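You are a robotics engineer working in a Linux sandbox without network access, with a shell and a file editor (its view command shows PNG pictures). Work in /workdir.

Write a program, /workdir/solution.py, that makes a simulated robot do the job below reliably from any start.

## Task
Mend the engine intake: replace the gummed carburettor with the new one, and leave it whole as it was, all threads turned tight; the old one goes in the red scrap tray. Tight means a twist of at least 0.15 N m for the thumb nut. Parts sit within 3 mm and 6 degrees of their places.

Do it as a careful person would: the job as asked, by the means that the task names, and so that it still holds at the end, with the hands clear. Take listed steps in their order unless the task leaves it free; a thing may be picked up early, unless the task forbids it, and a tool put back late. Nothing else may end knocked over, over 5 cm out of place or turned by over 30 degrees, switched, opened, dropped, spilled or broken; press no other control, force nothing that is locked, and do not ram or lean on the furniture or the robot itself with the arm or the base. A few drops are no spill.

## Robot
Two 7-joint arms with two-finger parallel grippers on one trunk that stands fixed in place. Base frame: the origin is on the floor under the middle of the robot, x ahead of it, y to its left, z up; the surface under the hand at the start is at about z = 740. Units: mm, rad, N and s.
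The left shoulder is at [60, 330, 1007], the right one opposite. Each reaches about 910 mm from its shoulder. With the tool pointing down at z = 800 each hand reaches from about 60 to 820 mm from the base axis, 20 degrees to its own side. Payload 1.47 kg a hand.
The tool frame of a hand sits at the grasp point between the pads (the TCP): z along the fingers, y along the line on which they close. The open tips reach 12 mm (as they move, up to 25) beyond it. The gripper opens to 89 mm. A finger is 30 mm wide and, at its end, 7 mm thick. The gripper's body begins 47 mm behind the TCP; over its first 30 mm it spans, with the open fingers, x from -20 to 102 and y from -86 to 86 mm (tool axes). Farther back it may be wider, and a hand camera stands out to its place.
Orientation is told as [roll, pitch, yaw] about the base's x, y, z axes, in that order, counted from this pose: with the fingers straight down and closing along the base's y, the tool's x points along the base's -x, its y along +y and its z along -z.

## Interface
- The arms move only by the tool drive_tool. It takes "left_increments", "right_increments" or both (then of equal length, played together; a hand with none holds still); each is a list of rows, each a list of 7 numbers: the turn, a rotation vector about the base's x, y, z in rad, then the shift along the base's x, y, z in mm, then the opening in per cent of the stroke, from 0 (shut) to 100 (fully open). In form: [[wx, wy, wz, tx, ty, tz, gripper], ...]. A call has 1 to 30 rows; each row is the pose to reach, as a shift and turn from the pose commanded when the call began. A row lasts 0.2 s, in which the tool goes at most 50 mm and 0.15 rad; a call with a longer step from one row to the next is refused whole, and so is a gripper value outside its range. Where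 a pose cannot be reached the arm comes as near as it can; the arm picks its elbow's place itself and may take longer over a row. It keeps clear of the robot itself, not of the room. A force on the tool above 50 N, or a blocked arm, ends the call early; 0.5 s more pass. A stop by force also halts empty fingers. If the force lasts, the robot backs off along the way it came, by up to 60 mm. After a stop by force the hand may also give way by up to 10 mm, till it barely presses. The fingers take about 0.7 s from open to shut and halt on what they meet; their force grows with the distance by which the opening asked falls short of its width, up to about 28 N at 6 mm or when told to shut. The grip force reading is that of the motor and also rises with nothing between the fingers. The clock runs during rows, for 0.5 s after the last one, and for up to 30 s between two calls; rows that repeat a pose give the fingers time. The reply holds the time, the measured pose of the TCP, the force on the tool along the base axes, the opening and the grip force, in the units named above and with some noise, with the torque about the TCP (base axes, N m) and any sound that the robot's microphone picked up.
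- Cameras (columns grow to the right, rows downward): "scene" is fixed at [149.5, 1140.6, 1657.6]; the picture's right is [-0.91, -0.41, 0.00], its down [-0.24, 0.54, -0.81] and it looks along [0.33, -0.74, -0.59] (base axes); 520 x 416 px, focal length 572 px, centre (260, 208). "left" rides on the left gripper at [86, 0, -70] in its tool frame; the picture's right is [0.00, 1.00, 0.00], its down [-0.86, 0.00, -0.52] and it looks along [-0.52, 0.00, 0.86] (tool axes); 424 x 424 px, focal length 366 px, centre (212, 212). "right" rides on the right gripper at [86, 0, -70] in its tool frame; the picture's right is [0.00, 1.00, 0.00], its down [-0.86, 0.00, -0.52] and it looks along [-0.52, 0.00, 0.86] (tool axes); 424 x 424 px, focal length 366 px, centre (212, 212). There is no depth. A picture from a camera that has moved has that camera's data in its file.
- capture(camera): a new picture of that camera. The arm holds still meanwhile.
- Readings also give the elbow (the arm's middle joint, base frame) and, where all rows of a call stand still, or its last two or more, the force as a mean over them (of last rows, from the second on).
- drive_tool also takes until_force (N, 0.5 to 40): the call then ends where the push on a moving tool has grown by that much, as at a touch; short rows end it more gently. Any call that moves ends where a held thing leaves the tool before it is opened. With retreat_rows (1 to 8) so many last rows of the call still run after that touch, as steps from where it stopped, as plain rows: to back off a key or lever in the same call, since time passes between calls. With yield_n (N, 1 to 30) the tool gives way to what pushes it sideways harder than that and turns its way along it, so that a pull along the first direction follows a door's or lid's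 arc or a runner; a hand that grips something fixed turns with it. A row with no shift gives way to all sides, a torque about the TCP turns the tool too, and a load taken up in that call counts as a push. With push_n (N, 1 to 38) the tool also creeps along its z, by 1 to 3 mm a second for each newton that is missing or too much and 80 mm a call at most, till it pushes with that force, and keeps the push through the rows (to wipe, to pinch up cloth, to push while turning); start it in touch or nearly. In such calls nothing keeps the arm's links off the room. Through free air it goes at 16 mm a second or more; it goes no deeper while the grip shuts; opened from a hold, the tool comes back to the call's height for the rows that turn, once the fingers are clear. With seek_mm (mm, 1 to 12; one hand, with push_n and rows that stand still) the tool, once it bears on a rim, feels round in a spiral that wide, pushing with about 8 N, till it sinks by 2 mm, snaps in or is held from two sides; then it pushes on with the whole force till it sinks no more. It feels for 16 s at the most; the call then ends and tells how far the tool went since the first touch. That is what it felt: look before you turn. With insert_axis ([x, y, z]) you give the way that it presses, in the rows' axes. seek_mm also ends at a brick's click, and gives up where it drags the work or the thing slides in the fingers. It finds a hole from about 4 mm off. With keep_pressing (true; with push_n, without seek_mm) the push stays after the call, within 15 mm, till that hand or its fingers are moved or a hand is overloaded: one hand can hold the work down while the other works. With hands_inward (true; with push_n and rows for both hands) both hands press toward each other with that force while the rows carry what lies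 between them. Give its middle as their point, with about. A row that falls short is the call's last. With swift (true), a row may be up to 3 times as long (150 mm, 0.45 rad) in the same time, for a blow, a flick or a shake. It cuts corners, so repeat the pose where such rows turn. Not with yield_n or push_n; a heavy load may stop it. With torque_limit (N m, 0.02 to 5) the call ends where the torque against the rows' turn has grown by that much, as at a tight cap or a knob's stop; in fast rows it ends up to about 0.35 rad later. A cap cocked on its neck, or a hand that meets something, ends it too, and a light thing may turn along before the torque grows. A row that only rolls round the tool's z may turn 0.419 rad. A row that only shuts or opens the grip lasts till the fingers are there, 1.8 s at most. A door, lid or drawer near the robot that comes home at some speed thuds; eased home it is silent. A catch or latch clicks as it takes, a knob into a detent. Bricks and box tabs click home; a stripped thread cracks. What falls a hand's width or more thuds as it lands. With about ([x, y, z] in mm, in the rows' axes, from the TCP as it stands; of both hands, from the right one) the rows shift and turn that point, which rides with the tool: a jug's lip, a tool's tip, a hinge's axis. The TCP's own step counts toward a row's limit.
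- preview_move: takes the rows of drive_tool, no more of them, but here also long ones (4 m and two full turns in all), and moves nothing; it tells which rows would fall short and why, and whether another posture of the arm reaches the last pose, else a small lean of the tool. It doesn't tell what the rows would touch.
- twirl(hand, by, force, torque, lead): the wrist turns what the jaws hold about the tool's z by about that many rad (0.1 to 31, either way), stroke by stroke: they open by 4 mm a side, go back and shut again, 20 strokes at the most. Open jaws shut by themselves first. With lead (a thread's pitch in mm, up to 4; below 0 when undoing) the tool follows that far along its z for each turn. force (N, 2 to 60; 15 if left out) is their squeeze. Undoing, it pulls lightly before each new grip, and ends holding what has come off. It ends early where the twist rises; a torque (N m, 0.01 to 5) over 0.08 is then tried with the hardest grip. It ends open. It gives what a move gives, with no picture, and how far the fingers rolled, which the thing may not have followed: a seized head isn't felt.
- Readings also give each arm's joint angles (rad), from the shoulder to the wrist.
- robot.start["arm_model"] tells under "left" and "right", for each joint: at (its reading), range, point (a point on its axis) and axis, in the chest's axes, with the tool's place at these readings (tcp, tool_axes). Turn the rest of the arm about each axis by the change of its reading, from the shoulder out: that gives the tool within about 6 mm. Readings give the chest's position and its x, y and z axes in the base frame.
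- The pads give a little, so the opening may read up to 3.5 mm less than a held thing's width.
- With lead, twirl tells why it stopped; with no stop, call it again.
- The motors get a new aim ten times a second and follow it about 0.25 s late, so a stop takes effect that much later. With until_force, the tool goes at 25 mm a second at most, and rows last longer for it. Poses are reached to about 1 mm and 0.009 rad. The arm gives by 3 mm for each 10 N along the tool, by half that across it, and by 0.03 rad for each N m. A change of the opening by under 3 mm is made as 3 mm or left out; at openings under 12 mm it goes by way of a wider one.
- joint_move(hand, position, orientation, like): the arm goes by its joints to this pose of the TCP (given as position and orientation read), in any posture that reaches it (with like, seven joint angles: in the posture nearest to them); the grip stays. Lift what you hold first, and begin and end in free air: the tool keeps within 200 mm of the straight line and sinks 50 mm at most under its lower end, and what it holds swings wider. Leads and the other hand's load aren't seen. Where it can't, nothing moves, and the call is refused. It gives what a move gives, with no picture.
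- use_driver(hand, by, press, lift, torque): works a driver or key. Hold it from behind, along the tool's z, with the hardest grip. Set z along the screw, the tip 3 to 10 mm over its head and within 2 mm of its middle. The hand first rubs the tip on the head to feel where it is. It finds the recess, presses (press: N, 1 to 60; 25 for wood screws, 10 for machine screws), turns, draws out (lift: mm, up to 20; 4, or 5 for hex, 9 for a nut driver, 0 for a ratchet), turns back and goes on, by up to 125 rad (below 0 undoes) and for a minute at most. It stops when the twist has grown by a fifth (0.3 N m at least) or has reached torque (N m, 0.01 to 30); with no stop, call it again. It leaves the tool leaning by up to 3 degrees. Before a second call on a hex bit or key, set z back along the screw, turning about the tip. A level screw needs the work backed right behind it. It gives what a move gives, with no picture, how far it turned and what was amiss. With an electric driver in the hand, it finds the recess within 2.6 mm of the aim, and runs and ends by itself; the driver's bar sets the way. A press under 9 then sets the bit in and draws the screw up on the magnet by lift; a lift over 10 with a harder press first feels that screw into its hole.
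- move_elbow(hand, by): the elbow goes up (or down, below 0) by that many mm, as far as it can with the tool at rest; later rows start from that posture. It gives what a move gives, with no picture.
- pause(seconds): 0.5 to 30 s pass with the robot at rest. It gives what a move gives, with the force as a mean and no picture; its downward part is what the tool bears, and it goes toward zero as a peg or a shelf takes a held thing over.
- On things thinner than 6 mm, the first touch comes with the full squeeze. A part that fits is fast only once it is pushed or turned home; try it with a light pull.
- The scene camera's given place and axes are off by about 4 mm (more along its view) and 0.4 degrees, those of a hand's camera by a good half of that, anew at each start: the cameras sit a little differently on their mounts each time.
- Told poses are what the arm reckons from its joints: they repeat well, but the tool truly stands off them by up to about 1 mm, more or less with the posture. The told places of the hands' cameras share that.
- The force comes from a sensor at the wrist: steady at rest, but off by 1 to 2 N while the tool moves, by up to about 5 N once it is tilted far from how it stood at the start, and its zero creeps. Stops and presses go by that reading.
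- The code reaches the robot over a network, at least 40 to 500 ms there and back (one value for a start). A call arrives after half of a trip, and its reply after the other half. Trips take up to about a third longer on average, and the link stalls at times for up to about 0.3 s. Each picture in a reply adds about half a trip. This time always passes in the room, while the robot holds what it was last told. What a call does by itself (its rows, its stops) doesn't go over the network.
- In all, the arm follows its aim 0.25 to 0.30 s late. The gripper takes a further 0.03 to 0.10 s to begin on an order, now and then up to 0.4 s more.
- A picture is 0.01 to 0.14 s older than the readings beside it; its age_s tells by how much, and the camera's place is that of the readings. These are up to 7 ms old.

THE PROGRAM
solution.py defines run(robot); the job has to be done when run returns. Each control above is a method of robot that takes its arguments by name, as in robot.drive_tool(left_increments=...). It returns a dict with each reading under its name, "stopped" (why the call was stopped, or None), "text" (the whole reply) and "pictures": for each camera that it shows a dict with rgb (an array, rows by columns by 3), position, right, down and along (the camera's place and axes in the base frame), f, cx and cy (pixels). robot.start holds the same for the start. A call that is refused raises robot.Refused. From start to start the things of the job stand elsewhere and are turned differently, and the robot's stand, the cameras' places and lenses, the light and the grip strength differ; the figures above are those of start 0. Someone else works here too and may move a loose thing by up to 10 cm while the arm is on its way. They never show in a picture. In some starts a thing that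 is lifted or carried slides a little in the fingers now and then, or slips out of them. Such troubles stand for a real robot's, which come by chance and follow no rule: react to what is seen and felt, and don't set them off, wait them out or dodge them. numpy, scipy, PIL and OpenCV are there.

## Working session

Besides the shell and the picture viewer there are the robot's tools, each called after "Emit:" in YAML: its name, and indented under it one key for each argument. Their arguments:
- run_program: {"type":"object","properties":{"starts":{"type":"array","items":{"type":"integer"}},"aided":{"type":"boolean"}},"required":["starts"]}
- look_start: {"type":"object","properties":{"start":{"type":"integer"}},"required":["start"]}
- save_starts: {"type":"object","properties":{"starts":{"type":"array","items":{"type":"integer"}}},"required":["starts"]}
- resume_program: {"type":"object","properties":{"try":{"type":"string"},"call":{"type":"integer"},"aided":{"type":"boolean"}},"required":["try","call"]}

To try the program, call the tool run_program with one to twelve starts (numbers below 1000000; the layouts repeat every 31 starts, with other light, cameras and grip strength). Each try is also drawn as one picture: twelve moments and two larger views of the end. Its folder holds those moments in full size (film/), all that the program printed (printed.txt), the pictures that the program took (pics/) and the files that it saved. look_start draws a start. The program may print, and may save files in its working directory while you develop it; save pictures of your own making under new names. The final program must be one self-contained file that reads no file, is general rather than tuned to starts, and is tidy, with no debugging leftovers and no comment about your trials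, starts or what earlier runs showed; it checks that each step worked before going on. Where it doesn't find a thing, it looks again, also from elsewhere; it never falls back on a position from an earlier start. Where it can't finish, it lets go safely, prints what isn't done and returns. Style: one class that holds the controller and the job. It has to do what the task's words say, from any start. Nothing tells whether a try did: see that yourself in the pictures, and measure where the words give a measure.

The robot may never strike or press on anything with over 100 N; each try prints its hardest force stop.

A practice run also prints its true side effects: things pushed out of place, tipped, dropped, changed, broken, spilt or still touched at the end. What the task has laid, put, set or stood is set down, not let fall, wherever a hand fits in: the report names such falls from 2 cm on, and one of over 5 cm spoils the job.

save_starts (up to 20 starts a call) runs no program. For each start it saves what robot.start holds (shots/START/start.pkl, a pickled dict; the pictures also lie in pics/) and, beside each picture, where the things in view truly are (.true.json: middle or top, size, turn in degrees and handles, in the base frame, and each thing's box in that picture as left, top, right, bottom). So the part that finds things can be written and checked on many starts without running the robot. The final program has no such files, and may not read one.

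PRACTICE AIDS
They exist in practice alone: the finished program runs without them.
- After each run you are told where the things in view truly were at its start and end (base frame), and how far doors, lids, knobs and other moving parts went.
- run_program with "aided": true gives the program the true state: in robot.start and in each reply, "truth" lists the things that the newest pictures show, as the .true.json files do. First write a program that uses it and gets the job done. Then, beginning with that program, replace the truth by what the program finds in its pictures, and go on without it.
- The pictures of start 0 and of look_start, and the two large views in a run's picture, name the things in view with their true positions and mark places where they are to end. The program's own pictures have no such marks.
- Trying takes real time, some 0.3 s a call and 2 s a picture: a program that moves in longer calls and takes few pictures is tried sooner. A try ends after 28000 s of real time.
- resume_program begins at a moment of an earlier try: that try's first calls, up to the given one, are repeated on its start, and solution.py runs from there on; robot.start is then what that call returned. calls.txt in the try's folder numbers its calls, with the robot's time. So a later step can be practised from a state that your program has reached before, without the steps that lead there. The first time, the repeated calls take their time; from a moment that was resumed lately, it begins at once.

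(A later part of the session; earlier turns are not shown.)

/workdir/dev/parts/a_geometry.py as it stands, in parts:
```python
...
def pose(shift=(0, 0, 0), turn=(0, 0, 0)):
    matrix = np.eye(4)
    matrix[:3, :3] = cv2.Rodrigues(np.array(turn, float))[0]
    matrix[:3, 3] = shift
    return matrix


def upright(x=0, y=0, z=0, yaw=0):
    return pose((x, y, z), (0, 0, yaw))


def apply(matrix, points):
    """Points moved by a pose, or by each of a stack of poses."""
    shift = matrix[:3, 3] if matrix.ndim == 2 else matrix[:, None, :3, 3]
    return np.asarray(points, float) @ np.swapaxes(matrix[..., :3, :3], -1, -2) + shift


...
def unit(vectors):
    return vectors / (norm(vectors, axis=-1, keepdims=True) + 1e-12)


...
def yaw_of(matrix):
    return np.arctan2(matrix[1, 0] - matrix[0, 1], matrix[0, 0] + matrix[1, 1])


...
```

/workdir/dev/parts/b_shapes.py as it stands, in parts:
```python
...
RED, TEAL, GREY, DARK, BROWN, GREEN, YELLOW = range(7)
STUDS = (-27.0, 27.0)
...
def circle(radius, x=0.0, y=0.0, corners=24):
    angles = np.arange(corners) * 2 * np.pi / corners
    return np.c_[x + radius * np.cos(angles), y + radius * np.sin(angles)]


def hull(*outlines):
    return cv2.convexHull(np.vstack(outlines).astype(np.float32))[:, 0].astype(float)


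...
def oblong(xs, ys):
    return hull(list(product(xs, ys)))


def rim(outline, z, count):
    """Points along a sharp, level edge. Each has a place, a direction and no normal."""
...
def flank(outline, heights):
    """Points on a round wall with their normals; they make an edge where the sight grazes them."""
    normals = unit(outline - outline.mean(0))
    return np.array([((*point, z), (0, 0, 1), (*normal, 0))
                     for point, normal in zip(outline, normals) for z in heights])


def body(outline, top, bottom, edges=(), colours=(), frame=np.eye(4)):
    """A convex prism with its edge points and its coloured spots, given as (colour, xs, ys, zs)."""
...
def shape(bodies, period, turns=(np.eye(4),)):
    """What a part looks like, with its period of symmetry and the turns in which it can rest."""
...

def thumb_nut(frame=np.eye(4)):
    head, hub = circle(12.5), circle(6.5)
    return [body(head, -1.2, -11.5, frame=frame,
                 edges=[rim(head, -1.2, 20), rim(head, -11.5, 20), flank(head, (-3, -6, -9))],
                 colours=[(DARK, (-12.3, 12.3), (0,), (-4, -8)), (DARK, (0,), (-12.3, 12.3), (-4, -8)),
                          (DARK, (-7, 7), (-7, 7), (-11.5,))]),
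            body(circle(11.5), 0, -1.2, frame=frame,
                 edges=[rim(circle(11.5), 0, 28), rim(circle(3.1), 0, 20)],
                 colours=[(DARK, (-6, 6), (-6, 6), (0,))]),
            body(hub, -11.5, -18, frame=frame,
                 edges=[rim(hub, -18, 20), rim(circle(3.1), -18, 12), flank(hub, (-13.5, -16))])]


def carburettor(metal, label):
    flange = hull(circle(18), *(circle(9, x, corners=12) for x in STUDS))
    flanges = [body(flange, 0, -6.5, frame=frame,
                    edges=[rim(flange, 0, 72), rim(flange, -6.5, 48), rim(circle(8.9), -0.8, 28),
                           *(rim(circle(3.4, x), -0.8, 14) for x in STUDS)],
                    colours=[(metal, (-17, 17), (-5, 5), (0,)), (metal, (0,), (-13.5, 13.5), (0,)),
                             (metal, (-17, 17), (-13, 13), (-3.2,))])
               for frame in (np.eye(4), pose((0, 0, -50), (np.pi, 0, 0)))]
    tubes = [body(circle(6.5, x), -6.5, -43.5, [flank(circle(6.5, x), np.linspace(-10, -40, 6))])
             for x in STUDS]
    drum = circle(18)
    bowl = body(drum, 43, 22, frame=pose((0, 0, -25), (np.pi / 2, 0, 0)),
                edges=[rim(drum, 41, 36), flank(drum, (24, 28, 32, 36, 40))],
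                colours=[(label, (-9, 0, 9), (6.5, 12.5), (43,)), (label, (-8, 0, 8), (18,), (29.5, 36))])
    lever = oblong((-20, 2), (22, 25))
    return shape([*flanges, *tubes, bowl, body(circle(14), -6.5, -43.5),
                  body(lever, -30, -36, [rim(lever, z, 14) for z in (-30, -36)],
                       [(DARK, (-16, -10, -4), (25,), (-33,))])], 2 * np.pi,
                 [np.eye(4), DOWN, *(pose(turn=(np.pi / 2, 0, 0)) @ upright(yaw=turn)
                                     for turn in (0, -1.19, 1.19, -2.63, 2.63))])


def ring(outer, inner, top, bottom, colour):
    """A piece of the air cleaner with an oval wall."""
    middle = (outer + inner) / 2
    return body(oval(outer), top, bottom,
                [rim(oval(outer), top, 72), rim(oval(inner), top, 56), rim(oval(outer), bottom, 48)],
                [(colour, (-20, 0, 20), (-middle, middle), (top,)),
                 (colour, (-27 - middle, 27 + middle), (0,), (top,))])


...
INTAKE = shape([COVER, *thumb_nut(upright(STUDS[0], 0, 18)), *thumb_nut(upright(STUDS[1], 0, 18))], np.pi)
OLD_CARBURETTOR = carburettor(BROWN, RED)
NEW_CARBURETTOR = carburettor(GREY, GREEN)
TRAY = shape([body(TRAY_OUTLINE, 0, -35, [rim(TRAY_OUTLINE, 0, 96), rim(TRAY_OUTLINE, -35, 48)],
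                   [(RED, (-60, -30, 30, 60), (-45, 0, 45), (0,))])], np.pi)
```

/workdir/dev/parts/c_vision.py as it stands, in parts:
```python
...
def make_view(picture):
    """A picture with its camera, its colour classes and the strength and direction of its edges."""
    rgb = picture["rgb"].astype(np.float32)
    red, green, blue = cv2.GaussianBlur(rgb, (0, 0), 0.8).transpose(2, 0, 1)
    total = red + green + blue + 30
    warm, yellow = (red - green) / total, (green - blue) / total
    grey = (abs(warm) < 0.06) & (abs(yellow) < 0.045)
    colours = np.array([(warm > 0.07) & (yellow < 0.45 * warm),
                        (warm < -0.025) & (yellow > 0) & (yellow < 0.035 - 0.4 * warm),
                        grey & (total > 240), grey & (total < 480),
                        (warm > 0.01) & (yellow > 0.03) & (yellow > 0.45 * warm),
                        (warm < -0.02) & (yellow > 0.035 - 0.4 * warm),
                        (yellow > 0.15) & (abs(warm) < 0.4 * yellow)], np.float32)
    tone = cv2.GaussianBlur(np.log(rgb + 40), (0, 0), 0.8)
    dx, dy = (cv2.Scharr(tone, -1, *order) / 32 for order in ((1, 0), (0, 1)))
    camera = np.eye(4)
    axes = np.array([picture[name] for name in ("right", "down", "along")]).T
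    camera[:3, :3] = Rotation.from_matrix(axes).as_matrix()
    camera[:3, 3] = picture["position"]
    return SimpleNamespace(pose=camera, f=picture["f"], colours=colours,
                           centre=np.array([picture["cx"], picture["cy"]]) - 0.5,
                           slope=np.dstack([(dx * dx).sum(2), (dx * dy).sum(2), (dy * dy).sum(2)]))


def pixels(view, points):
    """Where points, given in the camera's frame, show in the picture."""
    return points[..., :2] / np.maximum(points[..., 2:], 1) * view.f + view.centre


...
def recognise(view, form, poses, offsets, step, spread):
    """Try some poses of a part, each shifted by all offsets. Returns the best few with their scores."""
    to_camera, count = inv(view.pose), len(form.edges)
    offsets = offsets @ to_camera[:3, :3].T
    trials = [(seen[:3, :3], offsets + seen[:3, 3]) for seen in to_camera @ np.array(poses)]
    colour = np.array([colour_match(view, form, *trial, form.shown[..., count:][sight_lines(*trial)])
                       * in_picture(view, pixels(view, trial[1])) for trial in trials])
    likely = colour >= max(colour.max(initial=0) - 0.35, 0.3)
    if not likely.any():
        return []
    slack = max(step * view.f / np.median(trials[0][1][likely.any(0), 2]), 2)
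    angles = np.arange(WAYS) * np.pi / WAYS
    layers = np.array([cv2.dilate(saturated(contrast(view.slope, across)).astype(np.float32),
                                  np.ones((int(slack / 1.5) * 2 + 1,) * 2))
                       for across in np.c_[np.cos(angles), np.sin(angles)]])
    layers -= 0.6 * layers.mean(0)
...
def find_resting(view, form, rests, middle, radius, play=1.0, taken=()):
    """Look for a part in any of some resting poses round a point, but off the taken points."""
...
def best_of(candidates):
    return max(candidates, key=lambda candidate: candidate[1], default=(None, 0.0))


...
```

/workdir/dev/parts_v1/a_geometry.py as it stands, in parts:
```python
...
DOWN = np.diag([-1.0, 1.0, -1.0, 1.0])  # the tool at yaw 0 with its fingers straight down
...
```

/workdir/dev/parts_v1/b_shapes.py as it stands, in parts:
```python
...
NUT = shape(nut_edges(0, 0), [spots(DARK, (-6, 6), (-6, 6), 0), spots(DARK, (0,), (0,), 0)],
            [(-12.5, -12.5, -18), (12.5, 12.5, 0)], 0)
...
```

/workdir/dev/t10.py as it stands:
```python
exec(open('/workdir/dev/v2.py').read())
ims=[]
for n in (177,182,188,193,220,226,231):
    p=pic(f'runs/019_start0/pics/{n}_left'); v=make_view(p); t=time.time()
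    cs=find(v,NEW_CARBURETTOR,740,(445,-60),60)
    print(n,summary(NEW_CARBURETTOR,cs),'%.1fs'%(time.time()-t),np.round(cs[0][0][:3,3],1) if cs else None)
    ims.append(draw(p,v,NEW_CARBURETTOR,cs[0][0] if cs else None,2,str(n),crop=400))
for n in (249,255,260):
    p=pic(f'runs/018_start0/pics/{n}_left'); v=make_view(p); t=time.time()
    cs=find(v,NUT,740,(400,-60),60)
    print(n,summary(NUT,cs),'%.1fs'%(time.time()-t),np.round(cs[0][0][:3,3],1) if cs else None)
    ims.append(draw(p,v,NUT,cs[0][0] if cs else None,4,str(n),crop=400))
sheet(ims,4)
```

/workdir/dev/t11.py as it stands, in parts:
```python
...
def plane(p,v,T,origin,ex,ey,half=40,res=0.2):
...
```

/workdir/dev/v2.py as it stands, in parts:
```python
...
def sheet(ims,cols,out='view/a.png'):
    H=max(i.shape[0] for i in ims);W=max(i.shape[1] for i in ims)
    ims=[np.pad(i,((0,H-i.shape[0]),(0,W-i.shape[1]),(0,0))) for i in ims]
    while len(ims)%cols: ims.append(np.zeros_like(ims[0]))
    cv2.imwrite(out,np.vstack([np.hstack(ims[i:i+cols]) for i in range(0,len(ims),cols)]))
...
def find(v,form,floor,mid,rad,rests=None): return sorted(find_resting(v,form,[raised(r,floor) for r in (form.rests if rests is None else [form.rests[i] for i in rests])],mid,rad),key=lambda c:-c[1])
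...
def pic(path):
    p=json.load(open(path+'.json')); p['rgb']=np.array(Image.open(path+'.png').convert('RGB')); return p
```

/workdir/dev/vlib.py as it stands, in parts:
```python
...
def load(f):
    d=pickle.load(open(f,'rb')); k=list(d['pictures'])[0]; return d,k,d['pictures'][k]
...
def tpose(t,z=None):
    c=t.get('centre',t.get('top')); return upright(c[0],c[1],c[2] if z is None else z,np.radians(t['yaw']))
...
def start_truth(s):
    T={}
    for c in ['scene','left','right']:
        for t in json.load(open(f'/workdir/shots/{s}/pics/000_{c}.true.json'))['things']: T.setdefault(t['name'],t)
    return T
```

View /workdir/view/a.png

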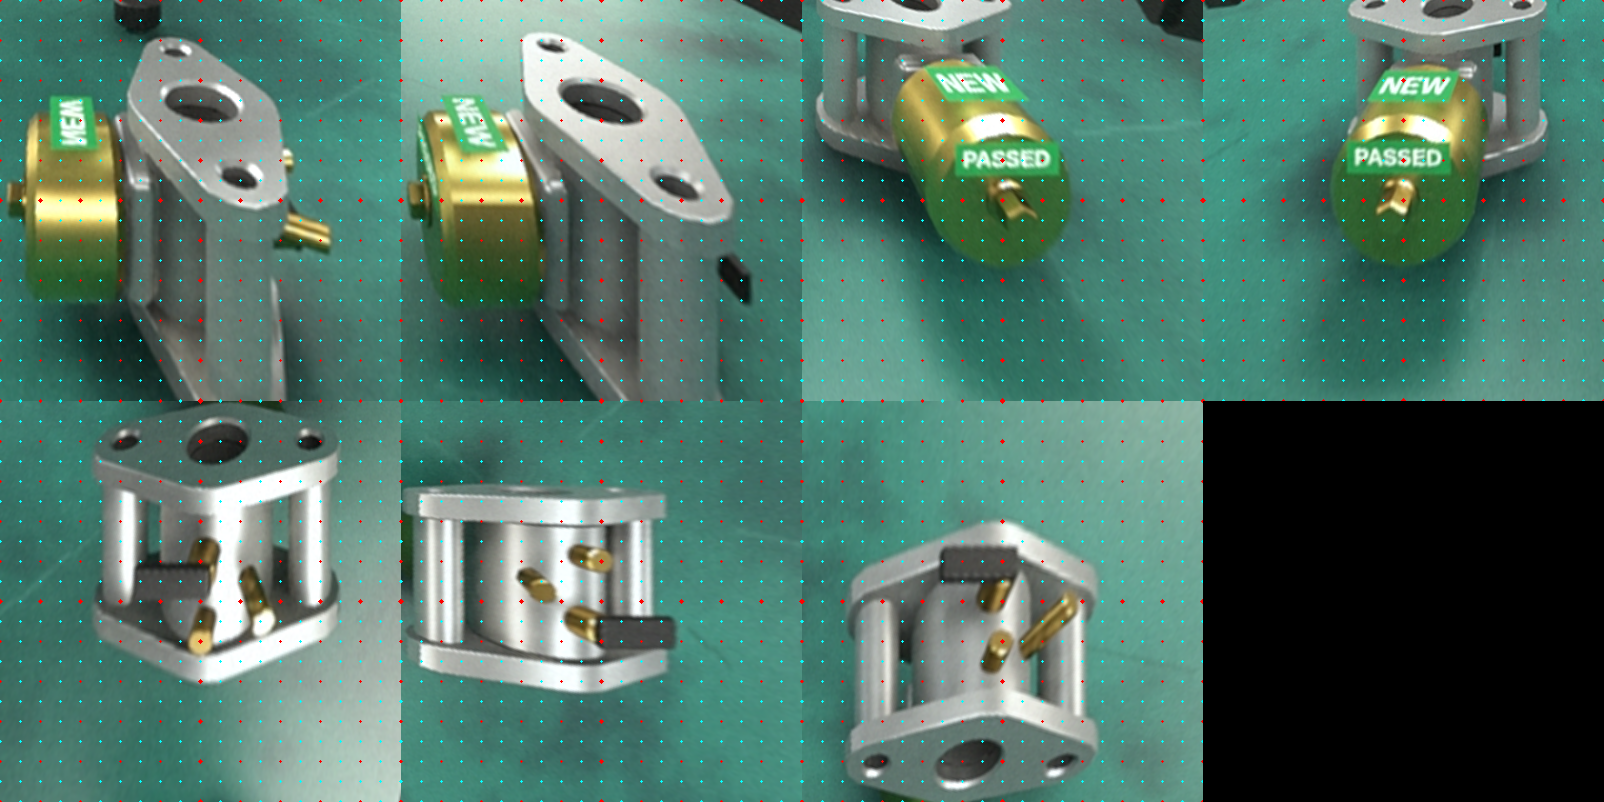

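```bash
cd /workdir && cat > dev/t12.py <<'EOF'
__name__='x'
exec(open('/workdir/dev/t11.py').read())
PO=pickle.load(open('view/carbposes.pkl','rb')); P={}
for n,T in PO.items():
    p=pic(f'runs/019_start0/pics/{n}_left'); v=make_view(p)
    if n in(220,231): T=T@pose((0,0,-50),(0,np.pi,0))
    P[n]=(p,v,T)
ims=[plane(*P[n],(0,25,-25),(1,0,0),(0,0,1),30,0.15) for n in (220,226,231)]
ims+=[plane(*P[182],(0,-30,-7),(1,0,0),(0,1,0),30,0.15),plane(*P[177],(0,-30,-7),(1,0,0),(0,1,0),30,0.15)]
N={}
for n in (249,255,260):
    p=pic(f'runs/018_start0/pics/{n}_left'); v=make_view(p); N[n]=(p,v)
T=find(N[260][1],NUT,740,(400,-60),30,[2])[0][0]; print(T)
for n in N:
    p,v=N[n]; ax=T[:3,2]; d=v.pose[:3,3]-T[:3,3]; e=unit(np.cross(d,ax)); 
    ims.append(plane(p,v,np.eye(4),T[:3,3]-9*ax,e,ax,30,0.15))
sheet(ims,4)
for n,pts in ((182,[(0,-32,-7),(-9,-28,-7),(-10,-43,-18),(0,-43,-35),(8,-43,-30),(15,-32,-15),(-15,-32,-15)]),(188,[(0,-32,-7),(-9,-28,-7),(-10,-43,-18),(0,-43,-35),(8,-43,-30),(15,-32,-15),(-15,-32,-15)])):
    p,v,T=P[n]
    for q in pts:
        a=np.round(pixels(v,apply(inv(v.pose)@T,q))).astype(int); print(n,q,p['rgb'][a[1],a[0]])
EOF
python3 dev/t12.py; grep nut runs/018_start0/printed.txt | tail -4
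```

```text
[[-1.26701718e-10 -8.49298728e-01  5.27912560e-01  4.05630268e+02]
 [-2.02289839e-10  5.27912560e-01  8.49298728e-01 -5.48943210e+01]
 [-1.00000000e+00  8.16190731e-13 -2.38691859e-10  7.51062916e+02]
 [ 0.00000000e+00  0.00000000e+00  0.00000000e+00  1.00000000e+00]]
182 (0, -32, -7) [232 255 248]
182 (-9, -28, -7) [127 184 101]
182 (-10, -43, -18) [ 47 161  83]
182 (0, -43, -35) [51 95 48]
182 (8, -43, -30) [50 90 43]
182 (15, -32, -15) [165 159  93]
182 (-15, -32, -15) [162 150  75]
188 (0, -32, -7) [ 73 188 108]
188 (-9, -28, -7) [232 255 246]
188 (-10, -43, -18) [ 47 143  73]
188 (0, -43, -35) [43 85 42]
188 (8, -43, -30) [46 96 43]
188 (15, -32, -15) [128 125  67]
188 (-15, -32, -15) [149 142  77]
[('heat insulator', [620.0, 130.0, 809.0], -90.0), ('new carburettor', [550.0, 299.0, 765.0], -73.0), ('filter base', [421.0, 291.0, 748.0], -90.0), ('air cleaner cover', [421.0, 291.0, 765.0], -90.0), ('thumb nut', [431.0, 160.0, 749.0], -141.0), ('gummed carburettor', [612.0, 130.0, 841.0], -90.0), ('red scrap tray', None, -87.0)]
```

View /workdir/view/a.png

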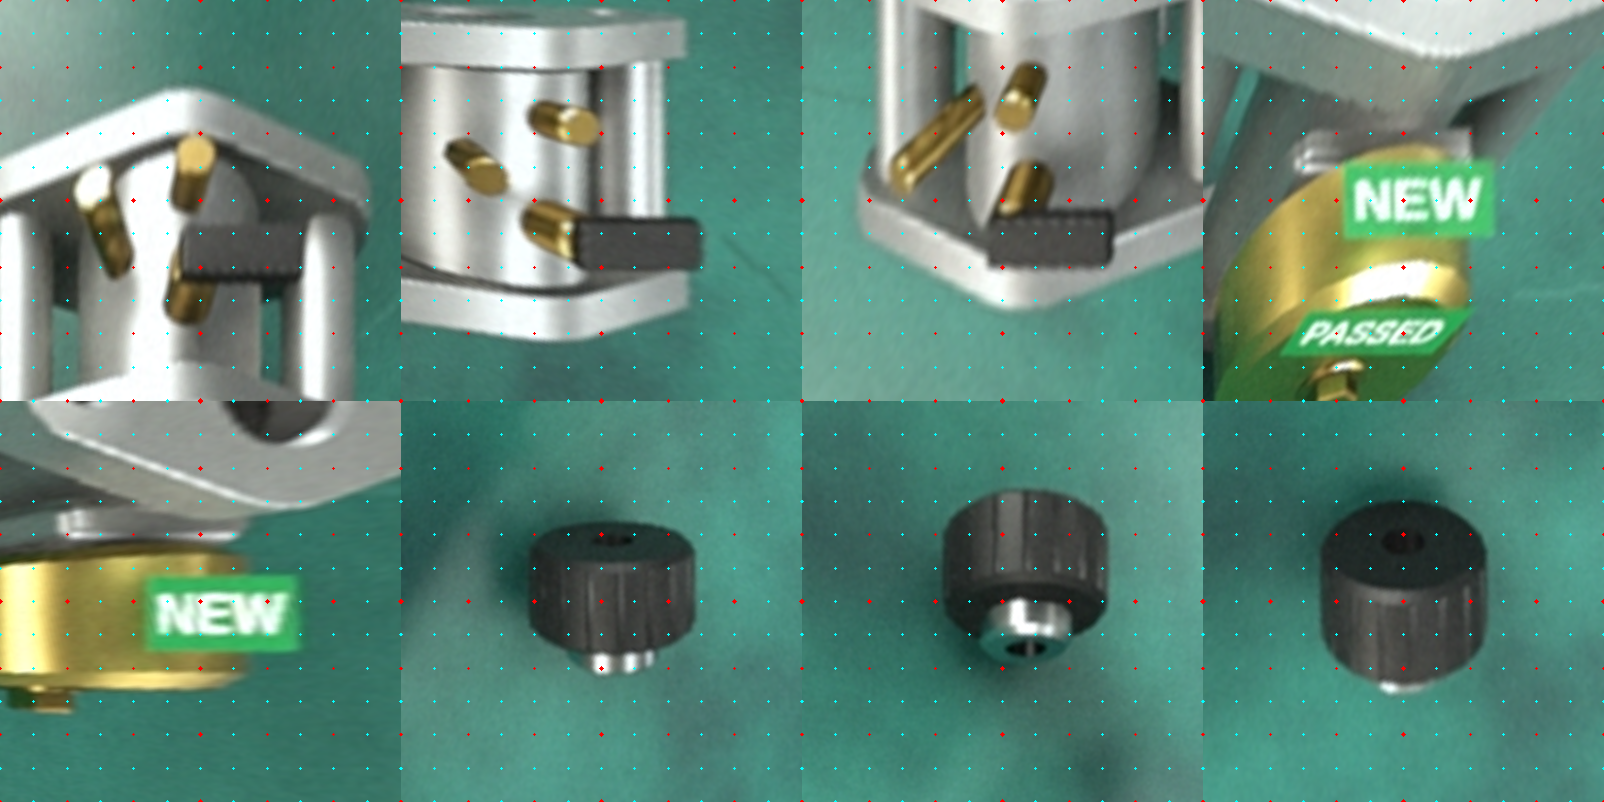

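```bash
cd /workdir && python3 - <<'EOF'
import re
s=open('dev/parts/b_shapes.py').read()
a=s.index('def thumb_nut'); b=s.index('def ring(')
s=s[:a]+'''def thumb_nut(frame=np.eye(4)):
    head, hub = circle(12.4), circle(6.7)
    return [body(head, -1.2, -13.3, frame=frame,
                 edges=[rim(head, -1.2, 20), rim(head, -13.3, 20), flank(head, (-3, -6, -9, -12))],
                 colours=[(DARK, (-12.3, 12.3), (0,), (-4, -10)), (DARK, (0,), (-12.3, 12.3), (-4, -10)),
                          (DARK, (-7, 7), (-7, 7), (-13.3,))]),
            body(circle(11.5), 0, -1.2, frame=frame,
                 edges=[rim(circle(11.5), 0, 28), rim(circle(3.1), 0, 20)],
                 colours=[(DARK, (-6, 6), (-6, 6), (0,))]),
            body(hub, -13.3, -18, frame=frame,
                 edges=[rim(hub, -18, 20), rim(hub, -13.8, 16), rim(circle(3.1), -18, 12)])]


def patch(xs, ys, z, colour, frame):
    """A small, flat and coloured rectangle."""
    spots = [np.linspace(*span, count)[1:-1] for span, count in ((xs, 6), (ys, 4))]
    return body(oblong(xs, ys), z, z - 0.5, [rim(oblong(xs, ys), z, 28)], [(colour, *spots, (z,))], frame)


def carburettor(metal, label):
    flange = hull(circle(18), *(circle(9, x, corners=12) for x in STUDS))
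    flanges = [body(flange, 0, -6.5, frame=frame,
                    edges=[rim(flange, 0, 72), rim(flange, -6.5, 48), rim(circle(8.9), -0.8, 28),
                           *(rim(circle(3.4, x), -0.8, 14) for x in STUDS)],
                    colours=[(metal, (-17, 17), (-5, 5), (0,)), (metal, (0,), (-13.5, 13.5), (0,)),
                             (metal, (-17, 17), (-13, 13), (-3.2,))])
               for frame in (np.eye(4), pose((0, 0, -50), (np.pi, 0, 0)))]
    tubes = [body(circle(6.5, x), -6.5, -43.5, [flank(circle(6.5, x), np.linspace(-10, -40, 6))])
             for x in STUDS]
    front, back = (pose((0, 0, -25), (side * np.pi / 2, 0, 0)) for side in (1, -1))
    bowl = body(circle(19.3), 40.5, 22, [flank(circle(19.3), (24, 28, 32, 36, 40))], frame=front)
    face = body(circle(16.5), 42.7, 40.5, [rim(circle(16.5), 42.5, 32)], frame=front)
    return shape([*flanges, *tubes, bowl, face, body(circle(14), -6.5, -43.5),
                  patch((-12.5, 12.5), (6.5, 14.5), 43, label, front),
                  patch((-11.5, 11.5), (-37.3, -26.3), -5, label, np.eye(4)),
                  patch((-3, 15.5), (2.5, 10.5), 25, DARK, back)], 2 * np.pi,
                 [np.eye(4), DOWN, *(pose(turn=(np.pi / 2, 0, 0)) @ upright(yaw=turn)
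                                     for turn in (0, -1.19, 1.19, -2.63, 2.63))])


'''+s[b:]
open('dev/parts/b_shapes.py','w').write(s)
s=open('dev/parts/c_vision.py').read()
s=s.replace('''                        grey & (total > 240), grey & (total < 480),
''','''                        grey & (total > 240),
                        (abs(red - green) < 14 + 0.02 * total) & (abs(yellow) < 0.045) & (total < 420),
''').replace('''(warm < -0.02) & (yellow > 0.035 - 0.4 * warm),''','''(warm < -0.02) & (yellow > 0.02 - 0.3 * warm) & (blue > red),''')
open('dev/parts/c_vision.py','w').write(s)
EOF
python3 dev/t10.py
```

```text
177 r0:0.50 r1:0.40 r6:0.17 r5:0.13 r3:0.10 1.6s [438.4 -57.  788.6]
182 r0:0.60 r1:0.47 r2:0.21 1.6s [437.6 -59.6 788.7]
188 r0:0.63 r1:0.49 r2:0.18 1.6s [438.9 -61.7 788.6]
193 r1:0.65 r0:0.60 r4:0.18 1.7s [440.7 -63.1 738.9]
220 r2:0.58 r1:0.19 r3:0.15 1.5s [469.7 -44.7 779.8]
226 r2:0.69 r1:0.22 r4:0.21 1.5s [466.1 -48.9 780.2]
231 r2:0.62 r1:0.24 1.4s [469.6 -53.2 779.9]
249 r2:0.55 r1:0.33 r3:0.29 r0:0.23 0.3s [402.6 -53.8 749.3]
255 r2:0.55 r1:0.33 0.2s [404.  -50.5 750.4]
260 r2:0.61 r0:0.35 r1:0.33 r3:0.29 0.1s [405.5 -55.  750.8]
```

View /workdir/view/a.png

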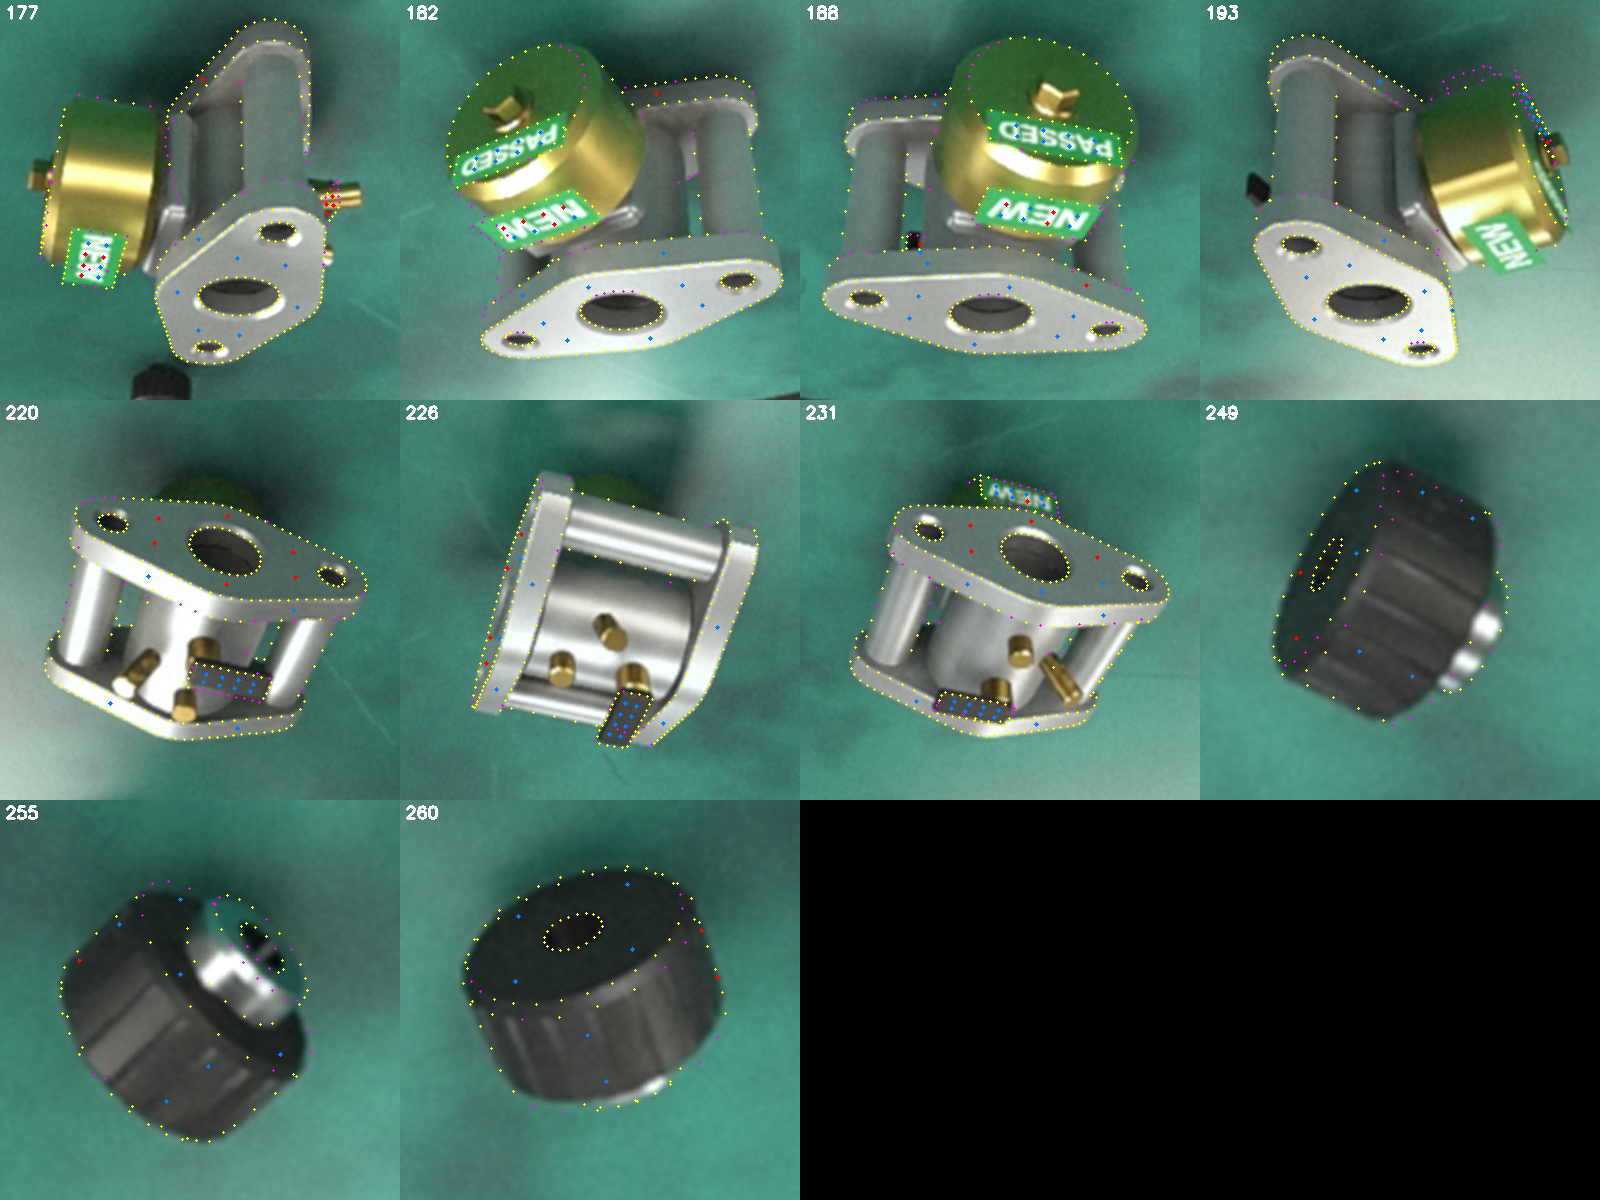

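```bash
cd /workdir && python3 - <<'EOF'
s=open('dev/parts/b_shapes.py').read()
s=s.replace('def carburettor(metal, label):','def carburettor(metal, brass, label):')
s=s.replace('''[flank(circle(19.3), (24, 28, 32, 36, 40))], frame=front)''','''[flank(circle(19.3), (24, 28, 32, 36, 40))],
                [(brass, (-6, -2, 2, 6), (-18.8,), (28, 35))], front)''')
s=s.replace('carburettor(BROWN, RED)','carburettor(BROWN, BROWN, RED)').replace('carburettor(GREY, GREEN)','carburettor(GREY, YELLOW, GREEN)')
open('dev/parts/b_shapes.py','w').write(s)
s=open('dev/parts/c_vision.py').read()
s=s.replace('''(yellow > 0.15) & (abs(warm) < 0.4 * yellow)], np.float32)
''','''(yellow > 0.08) & (abs(warm) < 0.5 * yellow)], np.float32)
    for lettered in (RED, GREEN):
        colours[lettered] = cv2.morphologyEx(colours[lettered], cv2.MORPH_CLOSE, np.ones((7, 7)))
''')
open('dev/parts/c_vision.py','w').write(s)
EOF
python3 dev/t10.py; cat dev/t1.py
```

```text
177 r0:0.58 r4:0.17 r3:0.15 1.4s [438.4 -57.  788.6]
182 r0:0.69 r1:0.39 r2:0.16 1.4s [437.6 -59.6 788.7]
188 r0:0.67 r1:0.44 r2:0.18 1.4s [438.9 -61.7 788.6]
193 r0:0.64 r1:0.53 r4:0.18 r3:0.15 1.5s [440.8 -63.  789. ]
220 r2:0.22 r4:0.17 r3:0.15 1.5s [465.2 -85.1 784.4]
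226 r2:0.69 r4:0.24 r1:0.19 r3:0.15 1.3s [466.1 -48.9 780.2]
231 r2:0.64 r3:0.24 1.5s [469.6 -53.2 779.9]
249 r2:0.55 r1:0.33 r3:0.29 r0:0.23 0.2s [402.6 -53.8 749.3]
255 r2:0.55 r1:0.33 0.2s [404.  -50.5 750.4]
260 r2:0.61 r0:0.35 r1:0.33 r3:0.29 0.2s [405.5 -55.  750.8]
import sys,time; sys.path.insert(0,'/workdir/dev')
import vlib; from vlib import load,truth,tpose,start_truth,glob,pickle
exec(''.join(open('/workdir/dev/parts/'+f).read() for f in ['a_geometry.py','b_shapes.py','c_vision.py']))
def draw(p,v,form,T,sc=2,txt=''):
    im=cv2.resize(p['rgb'][:,:,::-1],None,fx=sc,fy=sc,interpolation=cv2.INTER_CUBIC)
    if T is not None:
        seen=inv(v.pose)@T
        tg,ac,w,fc=nearest_edges(v,form,seen,1)
        at=pixels(v,apply(seen,form.edges[:,0]))
        for a,ww,f in zip(at,w,fc):
            if f: cv2.circle(im,tuple(((a+0.5)*sc).astype(int)),1,(0,255,255) if ww>0.4 else (255,0,255),-1)
        for a in pixels(v,apply(seen,form.spots[:,:3])): cv2.circle(im,tuple(((a+0.5)*sc).astype(int)),1,(255,128,0),-1)
    cv2.putText(im,txt,(5,18),0,0.6,(255,0,255),2)
    return im
def sheet(ims,cols,out='view/a.png'):
    H=max(i.shape[0] for i in ims);W=max(i.shape[1] for i in ims)
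    ims=[np.pad(i,((0,H-i.shape[0]),(0,W-i.shape[1]),(0,0))) for i in ims]
    while len(ims)%cols: ims.append(np.zeros_like(ims[0]))
    cv2.imwrite(out,np.vstack([np.hstack(ims[i:i+cols]) for i in range(0,len(ims),cols)]))
def err(T,G,period):
    if T is None: return 'none'
    dy=yaw_of(T)-yaw_of(G); dy=(dy+period/2)%period-period/2 if period else 0
    return '%6.1f %6.1f %5.1f %6.1f'%(*(T[:3,3]-G[:3,3]),np.degrees(dy))
if __name__=='__main__':
  for s in range(31):
    p=pickle.load(open(f'shots/{s}/start.pkl','rb'))['pictures']['scene']; t=start_truth(s); v=make_view(p); o='%2d'%s
    for form,G in ((INTAKE,tpose(t['air cleaner cover'],910)),(TRAY,tpose(t['red scrap tray'],775)),(NEW_CARBURETTOR,tpose(t['new carburettor'])@pose((0,9,25)))):
        t0=time.time(); T,sc=find_standing(v,form,G[2,3],(600,0),650); o+=' | %s  %.2f %.1fs'%(err(T,G,form.period),sc,time.time()-t0)
    print(o)
```

```bash
cd /workdir && sed -i 's/likely = colour >= max(colour.max(initial=0) - 0.35, 0.3)/likely = colour >= np.clip(colour.max(initial=0) - 0.35, 0.3, 0.5)/' dev/parts/c_vision.py && python3 dev/t10.py && cat > dev/t13.py <<'EOF'
exec(open('/workdir/dev/v2.py').read())
def err(T,G,period):
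    if T is None: return 'none'
    dy=yaw_of(T)-yaw_of(G); dy=(dy+period/2)%period-period/2 if period else 0
    return '%6.1f %6.1f %5.1f %6.1f'%(*(T[:3,3]-G[:3,3]),np.degrees(dy))
for s in range(int(sys.argv[1]),31,2):
    p=pickle.load(open(f'shots/{s}/start.pkl','rb'))['pictures']['scene']; t=start_truth(s); v=make_view(p); o='%2d'%s
    for form,G in ((INTAKE,tpose(t['air cleaner cover'],910)),(TRAY,tpose(t['red scrap tray'],775)),(NEW_CARBURETTOR,tpose(t['new carburettor'])@pose((0,9,25)))):
        t0=time.time(); T,sc=best_of(find_resting(v,form,[upright(z=G[2,3])],(600,0),650)); o+=' | %s  %.2f %.1fs'%(err(T,G,form.period),sc,time.time()-t0)
    print(o)
EOF
(python3 dev/t13.py 0 > view/o0.txt & python3 dev/t13.py 1 > view/o1.txt; wait); sort -n view/o0.txt view/o1.txt
```

```text
177 r0:0.58 r1:0.36 r3:0.15 1.8s [438.4 -57.  788.6]
182 r0:0.69 r1:0.41 r2:0.16 1.8s [437.6 -59.6 788.7]
188 r0:0.67 r1:0.44 r2:0.18 1.6s [438.9 -61.7 788.6]
193 r0:0.64 r1:0.53 r4:0.18 r3:0.15 1.3s [440.8 -63.  789. ]
220 r2:0.49 r3:0.17 r4:0.17 1.3s [469.7 -44.7 779.8]
226 r2:0.69 r4:0.24 r1:0.19 r3:0.15 1.7s [466.1 -48.9 780.2]
231 r2:0.64 r3:0.24 1.7s [469.6 -53.2 779.9]
249 r2:0.55 r1:0.33 r3:0.29 r0:0.22 0.3s [402.6 -53.8 749.3]
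255 r2:0.55 r1:0.33 0.3s [404.  -50.5 750.5]
260 r2:0.61 r0:0.35 r1:0.33 r3:0.29 0.3s [405.5 -55.  750.8]
 0 |    5.5    5.3   0.5    0.2  0.57 5.8s |    3.3    4.8  -1.4    0.1  0.73 0.9s |    4.7    3.7   0.3    0.3  0.51 26.9s
 1 |  -16.4    2.2  -0.6    0.4  0.55 5.2s |  -22.0    3.3  -1.3    1.5  0.72 0.9s |  -98.4 -159.4   0.0 -136.6  0.38 18.2s
 2 |    1.3   -0.0   2.1    0.2  0.58 2.6s |    1.3    1.0  -1.1    0.4  0.79 0.8s |    0.7    0.5   0.7    0.3  0.49 17.7s
 3 |   -8.3    2.9   0.6    0.3  0.64 5.5s |   -8.4    7.3  -0.9   -0.0  0.71 0.9s | -894.9  -20.7   0.1  124.5  0.40 20.8s
 4 |   -3.1    4.0   0.0   -0.2  0.58 3.7s |   -5.6    7.2  -0.6    0.8  0.77 0.8s |   -2.2    8.2   0.1   -1.2  0.45 19.8s
 5 |   -3.6    2.3   1.7   -0.2  0.57 4.4s |   -3.5    4.6  -1.6   -0.3  0.81 0.9s |   -3.4    3.0   0.2   -0.0  0.68 23.1s
 6 |   -7.3   -3.4  -0.4   -0.1  0.56 5.7s |  144.8 -234.1  -0.4   24.7  0.30 0.8s |  249.0 -164.8  -0.2   31.8  0.36 23.2s
 7 |    6.4    1.7   0.6   -0.6  0.64 2.4s |    8.3    4.0  -1.7    0.7  0.47 0.6s |    9.8    3.3  -0.1   -0.2  0.45 15.1s
 8 |    5.7   10.7   0.3   -0.3  0.54 4.8s |   -3.4  -24.1   0.3    4.3  0.62 0.9s |    7.6   13.4  -0.2    1.6  0.43 21.3s
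 9 |   -7.4    2.9   0.2    0.7  0.64 5.2s |  -10.7    5.6  -1.1   -0.2  0.68 0.7s |   -8.6    3.6   0.3    1.3  0.42 16.7s
10 |    3.7    6.2   1.8    0.1  0.58 3.3s |    6.4   13.2  -0.3    1.6  0.69 0.8s |  -96.8 -183.1   0.4   -2.9  0.37 13.0s
11 |    5.0    1.9   0.3    0.1  0.64 3.4s |    3.9    2.5  -1.6    1.6  0.76 0.7s |    5.6    0.6   0.2   -0.8  0.49 17.3s
12 |  -11.1    3.0  -0.1    0.3  0.73 2.9s |  -34.0 -317.3   0.3   38.7  0.31 0.8s |  403.8 -203.6  -0.8   39.2  0.35 17.8s
13 |   -1.5   -7.7  -0.8   -0.3  0.60 3.7s |   -1.7  -10.3  -1.5    1.5  0.68 0.7s |  -38.2 -167.4   0.1    3.8  0.36 13.1s
14 |   10.6    2.0   1.1    0.1  0.57 9.1s |   10.2    4.4  -1.8    0.2  0.84 1.1s |   11.6    3.0   0.4    0.7  0.44 39.6s
15 |   -8.8    5.4  -0.0   -0.0  0.67 6.7s |  -10.7    0.7  -1.4   -1.3  0.69 0.9s |   -6.2    1.6  -0.7    3.8  0.52 36.7s
16 |   -4.0   -2.7  -0.4   -0.4  0.52 4.4s |   -3.3    3.0  -1.1   -0.5  0.80 0.7s |   -2.7   -1.3  -0.2   -2.5  0.51 12.4s
17 |    4.0    7.1   0.6   -0.6  0.66 6.2s |    4.7   16.5  -0.7   -0.2  0.86 0.8s |    4.8   10.2  -0.4    0.1  0.55 17.5s
18 |    9.5   -6.8   1.9   -0.2  0.61 7.6s |   10.6   -7.7  -0.4    0.2  0.78 1.0s |   10.6   -6.5  -0.1   -1.1  0.55 27.6s
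19 |  -10.9   -0.5   0.4    0.1  0.64 4.0s |    8.9 -262.1  -0.2   16.6  0.35 0.8s |  -11.4    2.5  -0.3 -179.9  0.37 16.2s
20 |   -8.1    2.9  -1.4    0.3  0.71 2.8s |  -37.9  -29.8  -0.3   18.0  0.47 0.8s |  310.5   12.5  -0.2   79.9  0.43 18.8s
21 |    9.1    0.4   1.6    0.3  0.71 2.9s |    6.7    0.1  -1.3    0.9  0.80 0.8s |    9.7   -1.1  -0.4   -0.1  0.67 14.5s
22 |    7.4   -4.4   0.7   -0.2  0.58 4.4s |    9.2   -7.3   0.6   -0.1  0.72 0.5s |   10.0   -2.7  -0.0   -1.3  0.49 32.4s
23 |   -3.9    5.4  -0.1    0.3  0.61 5.0s |   -6.3    4.8  -1.4    0.2  0.72 1.0s |   -3.8    4.9   0.1    1.2  0.50 23.0s
24 |    1.6   -2.1  -0.5   -0.4  0.70 5.6s |    2.0   -4.5  -1.5    0.7  0.70 0.7s |  -83.2 -206.5   0.3  131.2  0.36 19.0s
25 |   -2.5   -1.2   0.7    0.9  0.59 4.4s |   -5.5    3.5  -0.7    0.7  0.69 0.6s |   -1.1    1.4  -0.7   -2.0  0.41 12.9s
26 |   -0.2    8.9   0.1    0.1  0.62 6.5s |    2.2    5.3   0.2    0.6  0.74 0.9s |  236.5 -222.8   0.0  122.6  0.36 22.4s
27 |   -1.6  -10.7  -2.0   -0.1  0.57 5.6s |   -5.5  -17.8  -1.3   -0.7  0.74 1.0s |  -14.7 -174.4   0.2 -132.1  0.37 18.5s
28 |   -1.3   12.3   0.6    0.4  0.60 4.8s |   -2.0   11.3  -2.2   -0.2  0.73 1.0s |  242.5 -385.7  -0.2 -122.5  0.37 30.9s
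29 |  -10.7   -0.2   0.7    0.7  0.60 5.1s |  -10.1    0.4  -1.2   -0.9  0.75 0.8s | -127.0 -152.9   0.2   21.9  0.41 28.1s
30 |   21.0   14.1   0.7   -0.0  0.64 3.9s |   23.6   20.6  -0.1    1.4  0.66 0.6s |   23.4   16.4   0.2   -0.9  0.46 22.6s
```

```bash
cd /workdir && for r in 017_start1 017_start2; do echo $r; grep -E "> (take|set_down|mount|let_go|screw_on|remove_nut|hold_over)|\. pause" runs/$r/log.txt | awk '{ if ($0 ~ /pause/) { match($0,/F \[[^]]*\]/); f=substr($0,RSTART,RLENGTH); n=split(f,a,","); match($0,/ w [0-9.]+/); printf("%s:%s(%s) ", $1, substr(a[3],2,length(a[3])-2), substr($0,RSTART+3,RLENGTH-3)) } else if ($0 ~ /take|mount|screw_on|remove_nut/) printf("\n%s %s %s: ", $4,$5,$6) }'; echo; done
```

```text
017_start1
11.5:0.4(88.7) 14.6:0.1(88.7) 22.2:0.1(88.7) 28.9:0.1(88.7) 
remove_nut first thumb: 148.5:0.3(24.9) 157.7:0.2(43.5) 
remove_nut second thumb: 266.1:0.2(24.9) 275.6:0.2(44.1) 
take air cleaner: 282.7:0.2(80.0) 286.1:0.5(80.0) 294.5:0.3(59.3) 303.0:-1.1(59.3) 311.7:0.3(79.6) 318.1:0.1(79.6) 325.8:0.0(88.7) 
take gummed carburettor: 335.4:0.5(84.4) 339.0:0.2(84.4) 346.3:3.1(72.0) 356.8:-1.4(72.0) 366.1:0.3(85.1) 
take gummed carburettor: 372.4:0.7(85.1) 376.6:0.7(85.1) 383.7:0.4(72.0) 395.5:-1.2(72.0) 405.1:0.6(84.7) 415.5:-0.1(88.7) 418.3:-0.2(88.7) 
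mount new carburettor: 
take new carburettor: 427.0:0.3(84.7) 431.9:0.6(84.7) 438.4:0.1(84.7) 442.6:0.2(84.7) 446.9:0.3(84.7) 453.8:0.4(72.0) 460.8:-1.4(72.0) 477.2:0.4(84.7) 
mount air cleaner: 
take air cleaner: 484.4:0.4(80.0) 488.8:0.6(80.0) 496.8:0.3(59.3) 504.4:-0.1(59.3) 519.0:0.6(80.4) 
mount air cleaner: 
take air cleaner: 526.8:0.3(80.0) 531.0:0.6(80.0) 537.7:-0.1(88.7) 541.3:0.2(88.7) 545.0:-0.1(88.7) 548.3:0.0(88.7) 555.3:0.4(80.0) 558.5:0.3(80.0) 562.4:0.5(80.0) 566.7:0.1(80.0) 
mount air cleaner: 
take air cleaner: 575.4:0.4(80.0) 579.7:0.4(80.0) 586.7:-0.1(88.7) 590.3:-0.2(88.7) 594.9:-0.2(88.7) 599.0:0.0(88.7) 605.4:0.3(80.0) 608.6:0.2(80.0) 612.8:0.4(80.0) 616.2:0.2(80.0) 
mount air cleaner: 
take air cleaner: 624.2:0.3(80.0) 628.5:0.1(80.0) 635.4:0.1(88.7) 638.9:-0.1(88.7) 643.5:-0.4(88.7) 647.6:-0.4(88.7) 654.5:0.2(80.0) 657.9:0.2(80.0) 662.3:0.3(80.0) 666.6:0.5(80.0) 
017_start2
9.9:-0.2(88.7) 13.1:0.0(88.7) 18.9:0.0(88.7) 24.8:0.0(88.7) 
remove_nut first thumb: 131.5:-0.1(24.8) 139.8:0.1(43.5) 
remove_nut second thumb: 237.0:-0.3(24.5) 245.0:-0.4(43.5) 
take air cleaner: 251.8:-0.2(79.6) 254.5:-0.1(79.6) 261.9:-0.1(59.2) 269.9:-1.2(59.2) 277.7:0.1(79.6) 282.5:-0.2(79.6) 289.4:0.0(88.7) 
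take gummed carburettor: 300.3:-0.1(84.3) 303.4:-0.2(84.3) 309.5:0.0(72.1) 319.7:-1.8(72.1) 327.8:0.0(85.2) 
take gummed carburettor: 341.8:-0.1(84.8) 345.6:0.0(84.8) 351.7:0.0(72.1) 366.2:0.0(88.7) 369.3:0.1(88.7) 
take gummed carburettor: 377.0:0.0(84.8) 380.7:0.1(84.8) 386.8:5.1(72.1) 393.5:-1.8(72.1) 402.7:0.1(85.2) 410.1:-0.1(85.2) 412.3:0.0(85.2) 
mount new carburettor: 
take new carburettor: 423.1:-0.2(85.2) 426.6:0.2(85.2) 433.1:-0.1(72.1) 
mount new carburettor: 
take new carburettor: 442.0:-0.3(84.8) 445.6:-0.3(84.8) 450.4:0.0(84.8) 454.0:-0.3(84.8) 460.1:-0.1(72.1) 467.4:-2.1(72.1) 481.4:-0.4(85.2) 
mount air cleaner: 
take air cleaner: 487.1:-0.2(80.1) 490.7:0.0(80.1) 494.6:-0.3(80.1) 501.9:0.1(59.2) 508.4:-1.1(59.2) 523.4:-0.3(79.6) 
screw_on first thumb: 
take first thumb: 530.5:-0.3(43.5) 534.4:-0.4(43.5) 539.9:-0.6(24.8) 551.3:-0.5(24.8) 553.6:-0.2(24.8) 
screw_on second thumb: 
take second thumb: 648.8:0.2(43.2) 652.7:0.1(43.2) 658.5:0.1(24.8) 670.2:0.1(24.8) 672.6:-0.1(24.8) 
```

```bash
cd /workdir && ls runs/017_start2 runs/017_start8; for r in 017_start2 017_start8 017_start9; do echo == $r; cat runs/$r/printed.txt | head -20; grep -n -i -E "sound|thud" runs/$r/log.txt | cut -c1-60,200-400 | head; done; cat dev/mock.py dev/t8.py
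```

```text
runs/017_start2:
calls.txt
film
film.png
log.txt
pics
printed.txt
solution.py

runs/017_start8:
calls.txt
film
film.png
log.txt
pics
printed.txt
solution.py
== 017_start2
Trouble: the gummed carburettor slipped out of the fingers.
Trouble: the new carburettor slipped out of the fingers.
t=766 engine (569.8 -120.6 909.5 y89.9 t0.0)
== 017_start8
Trouble: the first thumb nut slipped out of the fingers.
Trouble: no hand can take the first thumb nut where it has to go.
Trouble: no hand can take the first thumb nut where it has to go.
Trouble: no hand can take the first thumb nut where it has to go.
~~~~~^^^^^^^^^^^^^
  File "solution.py", line 1149, in f
    try: r=fn(self,*a,**k)
           ~~^^^^^^^^^^^^^
  File "solution.py", line 766, in plan
    raise RuntimeError(f"no hand can take the {part.name} where it has to go")
RuntimeError: no hand can take the first thumb nut where it has to go

t=510 engine (570.2 80.0 910.0 y90.2 t0.0)
569: 461.9 #276     . drive l 14  [516.1, 46.0, 954.4] [0.0,he tool; the commanded pose is now the measured one']
576: 463.4 #277   . drive l 1  [516.2, 46.3, 954.2] [0.0, 0.
== 017_start9
Trouble: the new carburettor slipped out of the fingers.
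Trouble: the new carburettor is nowhere to be seen.
Trouble: the new carburettor is nowhere to be seen.
Trouble: the new carburettor is nowhere to be seen.

    self.search(part)
    ~~~~~~~~~~~^^^^^^
  File "solution.py", line 1149, in f
    try: r=fn(self,*a,**k)
           ~~^^^^^^^^^^^^^
  File "solution.py", line 687, in search
    raise RuntimeError(f"the {part.name} is nowhere to be seen")
RuntimeError: the new carburettor is nowhere to be seen

t=653 engine (570.0 -20.1 910.4 y89.8 t0.0)
import sys; sys.path.insert(0,'/workdir/dev')
import pickle,glob,time,vlib
exec(''.join(open(f).read() for f in sorted(glob.glob('/workdir/dev/parts/*.py'))))
np.set_printoptions(precision=2,suppress=True)
def job_at(s):
    S=pickle.load(open(f'/workdir/shots/{s}/start.pkl','rb')); j=IntakeRepair(SimpleNamespace(start=S)); t=vlib.start_truth(s)
    j.engine=vlib.tpose(t['air cleaner cover'],910); j.main=min(j.arms,key=lambda a:norm(j.engine[:3,3]-a.shoulder))
    j.new.pose=vlib.tpose(t['new carburettor'])@pose((0,9,25)); j.tray.pose=vlib.tpose(t['red scrap tray'],775)
    j.seat=raised(j.engine,-44); j.map_table(make_view(S['pictures']['scene']))
    return j
from mock import *
print([round(tips_at(w),1) for w in (0,25,59,72,89)])
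for s in range(31):
    j=job_at(s); j.bare[:]=True; j.bare[:3]=False; t0=time.time(); o='%2d %s'%(s,j.main.name)
    j.old.pose=j.seat; j.old.mounted=True
    for p,goals in((j.old,j.tray_places()),(j.new,[j.seat])):
        try:
            a,g,goal=j.plan(p,goals); T=p.pose@g
            o+=' | %s %s lean %.1f room %.0f'%(a.name,'direct' if any(goal is x for x in goals) else goal[:2,3],tilt_of(T@DOWN),clearance(T,hand_boxes(85),j.obstacles(p)))
        except RuntimeError as e: o+=' | FAIL'
        j.old.pose=j.tray_places()[0]; j.old.mounted=False
    print(o,'%.1fs'%(time.time()-t0))
```

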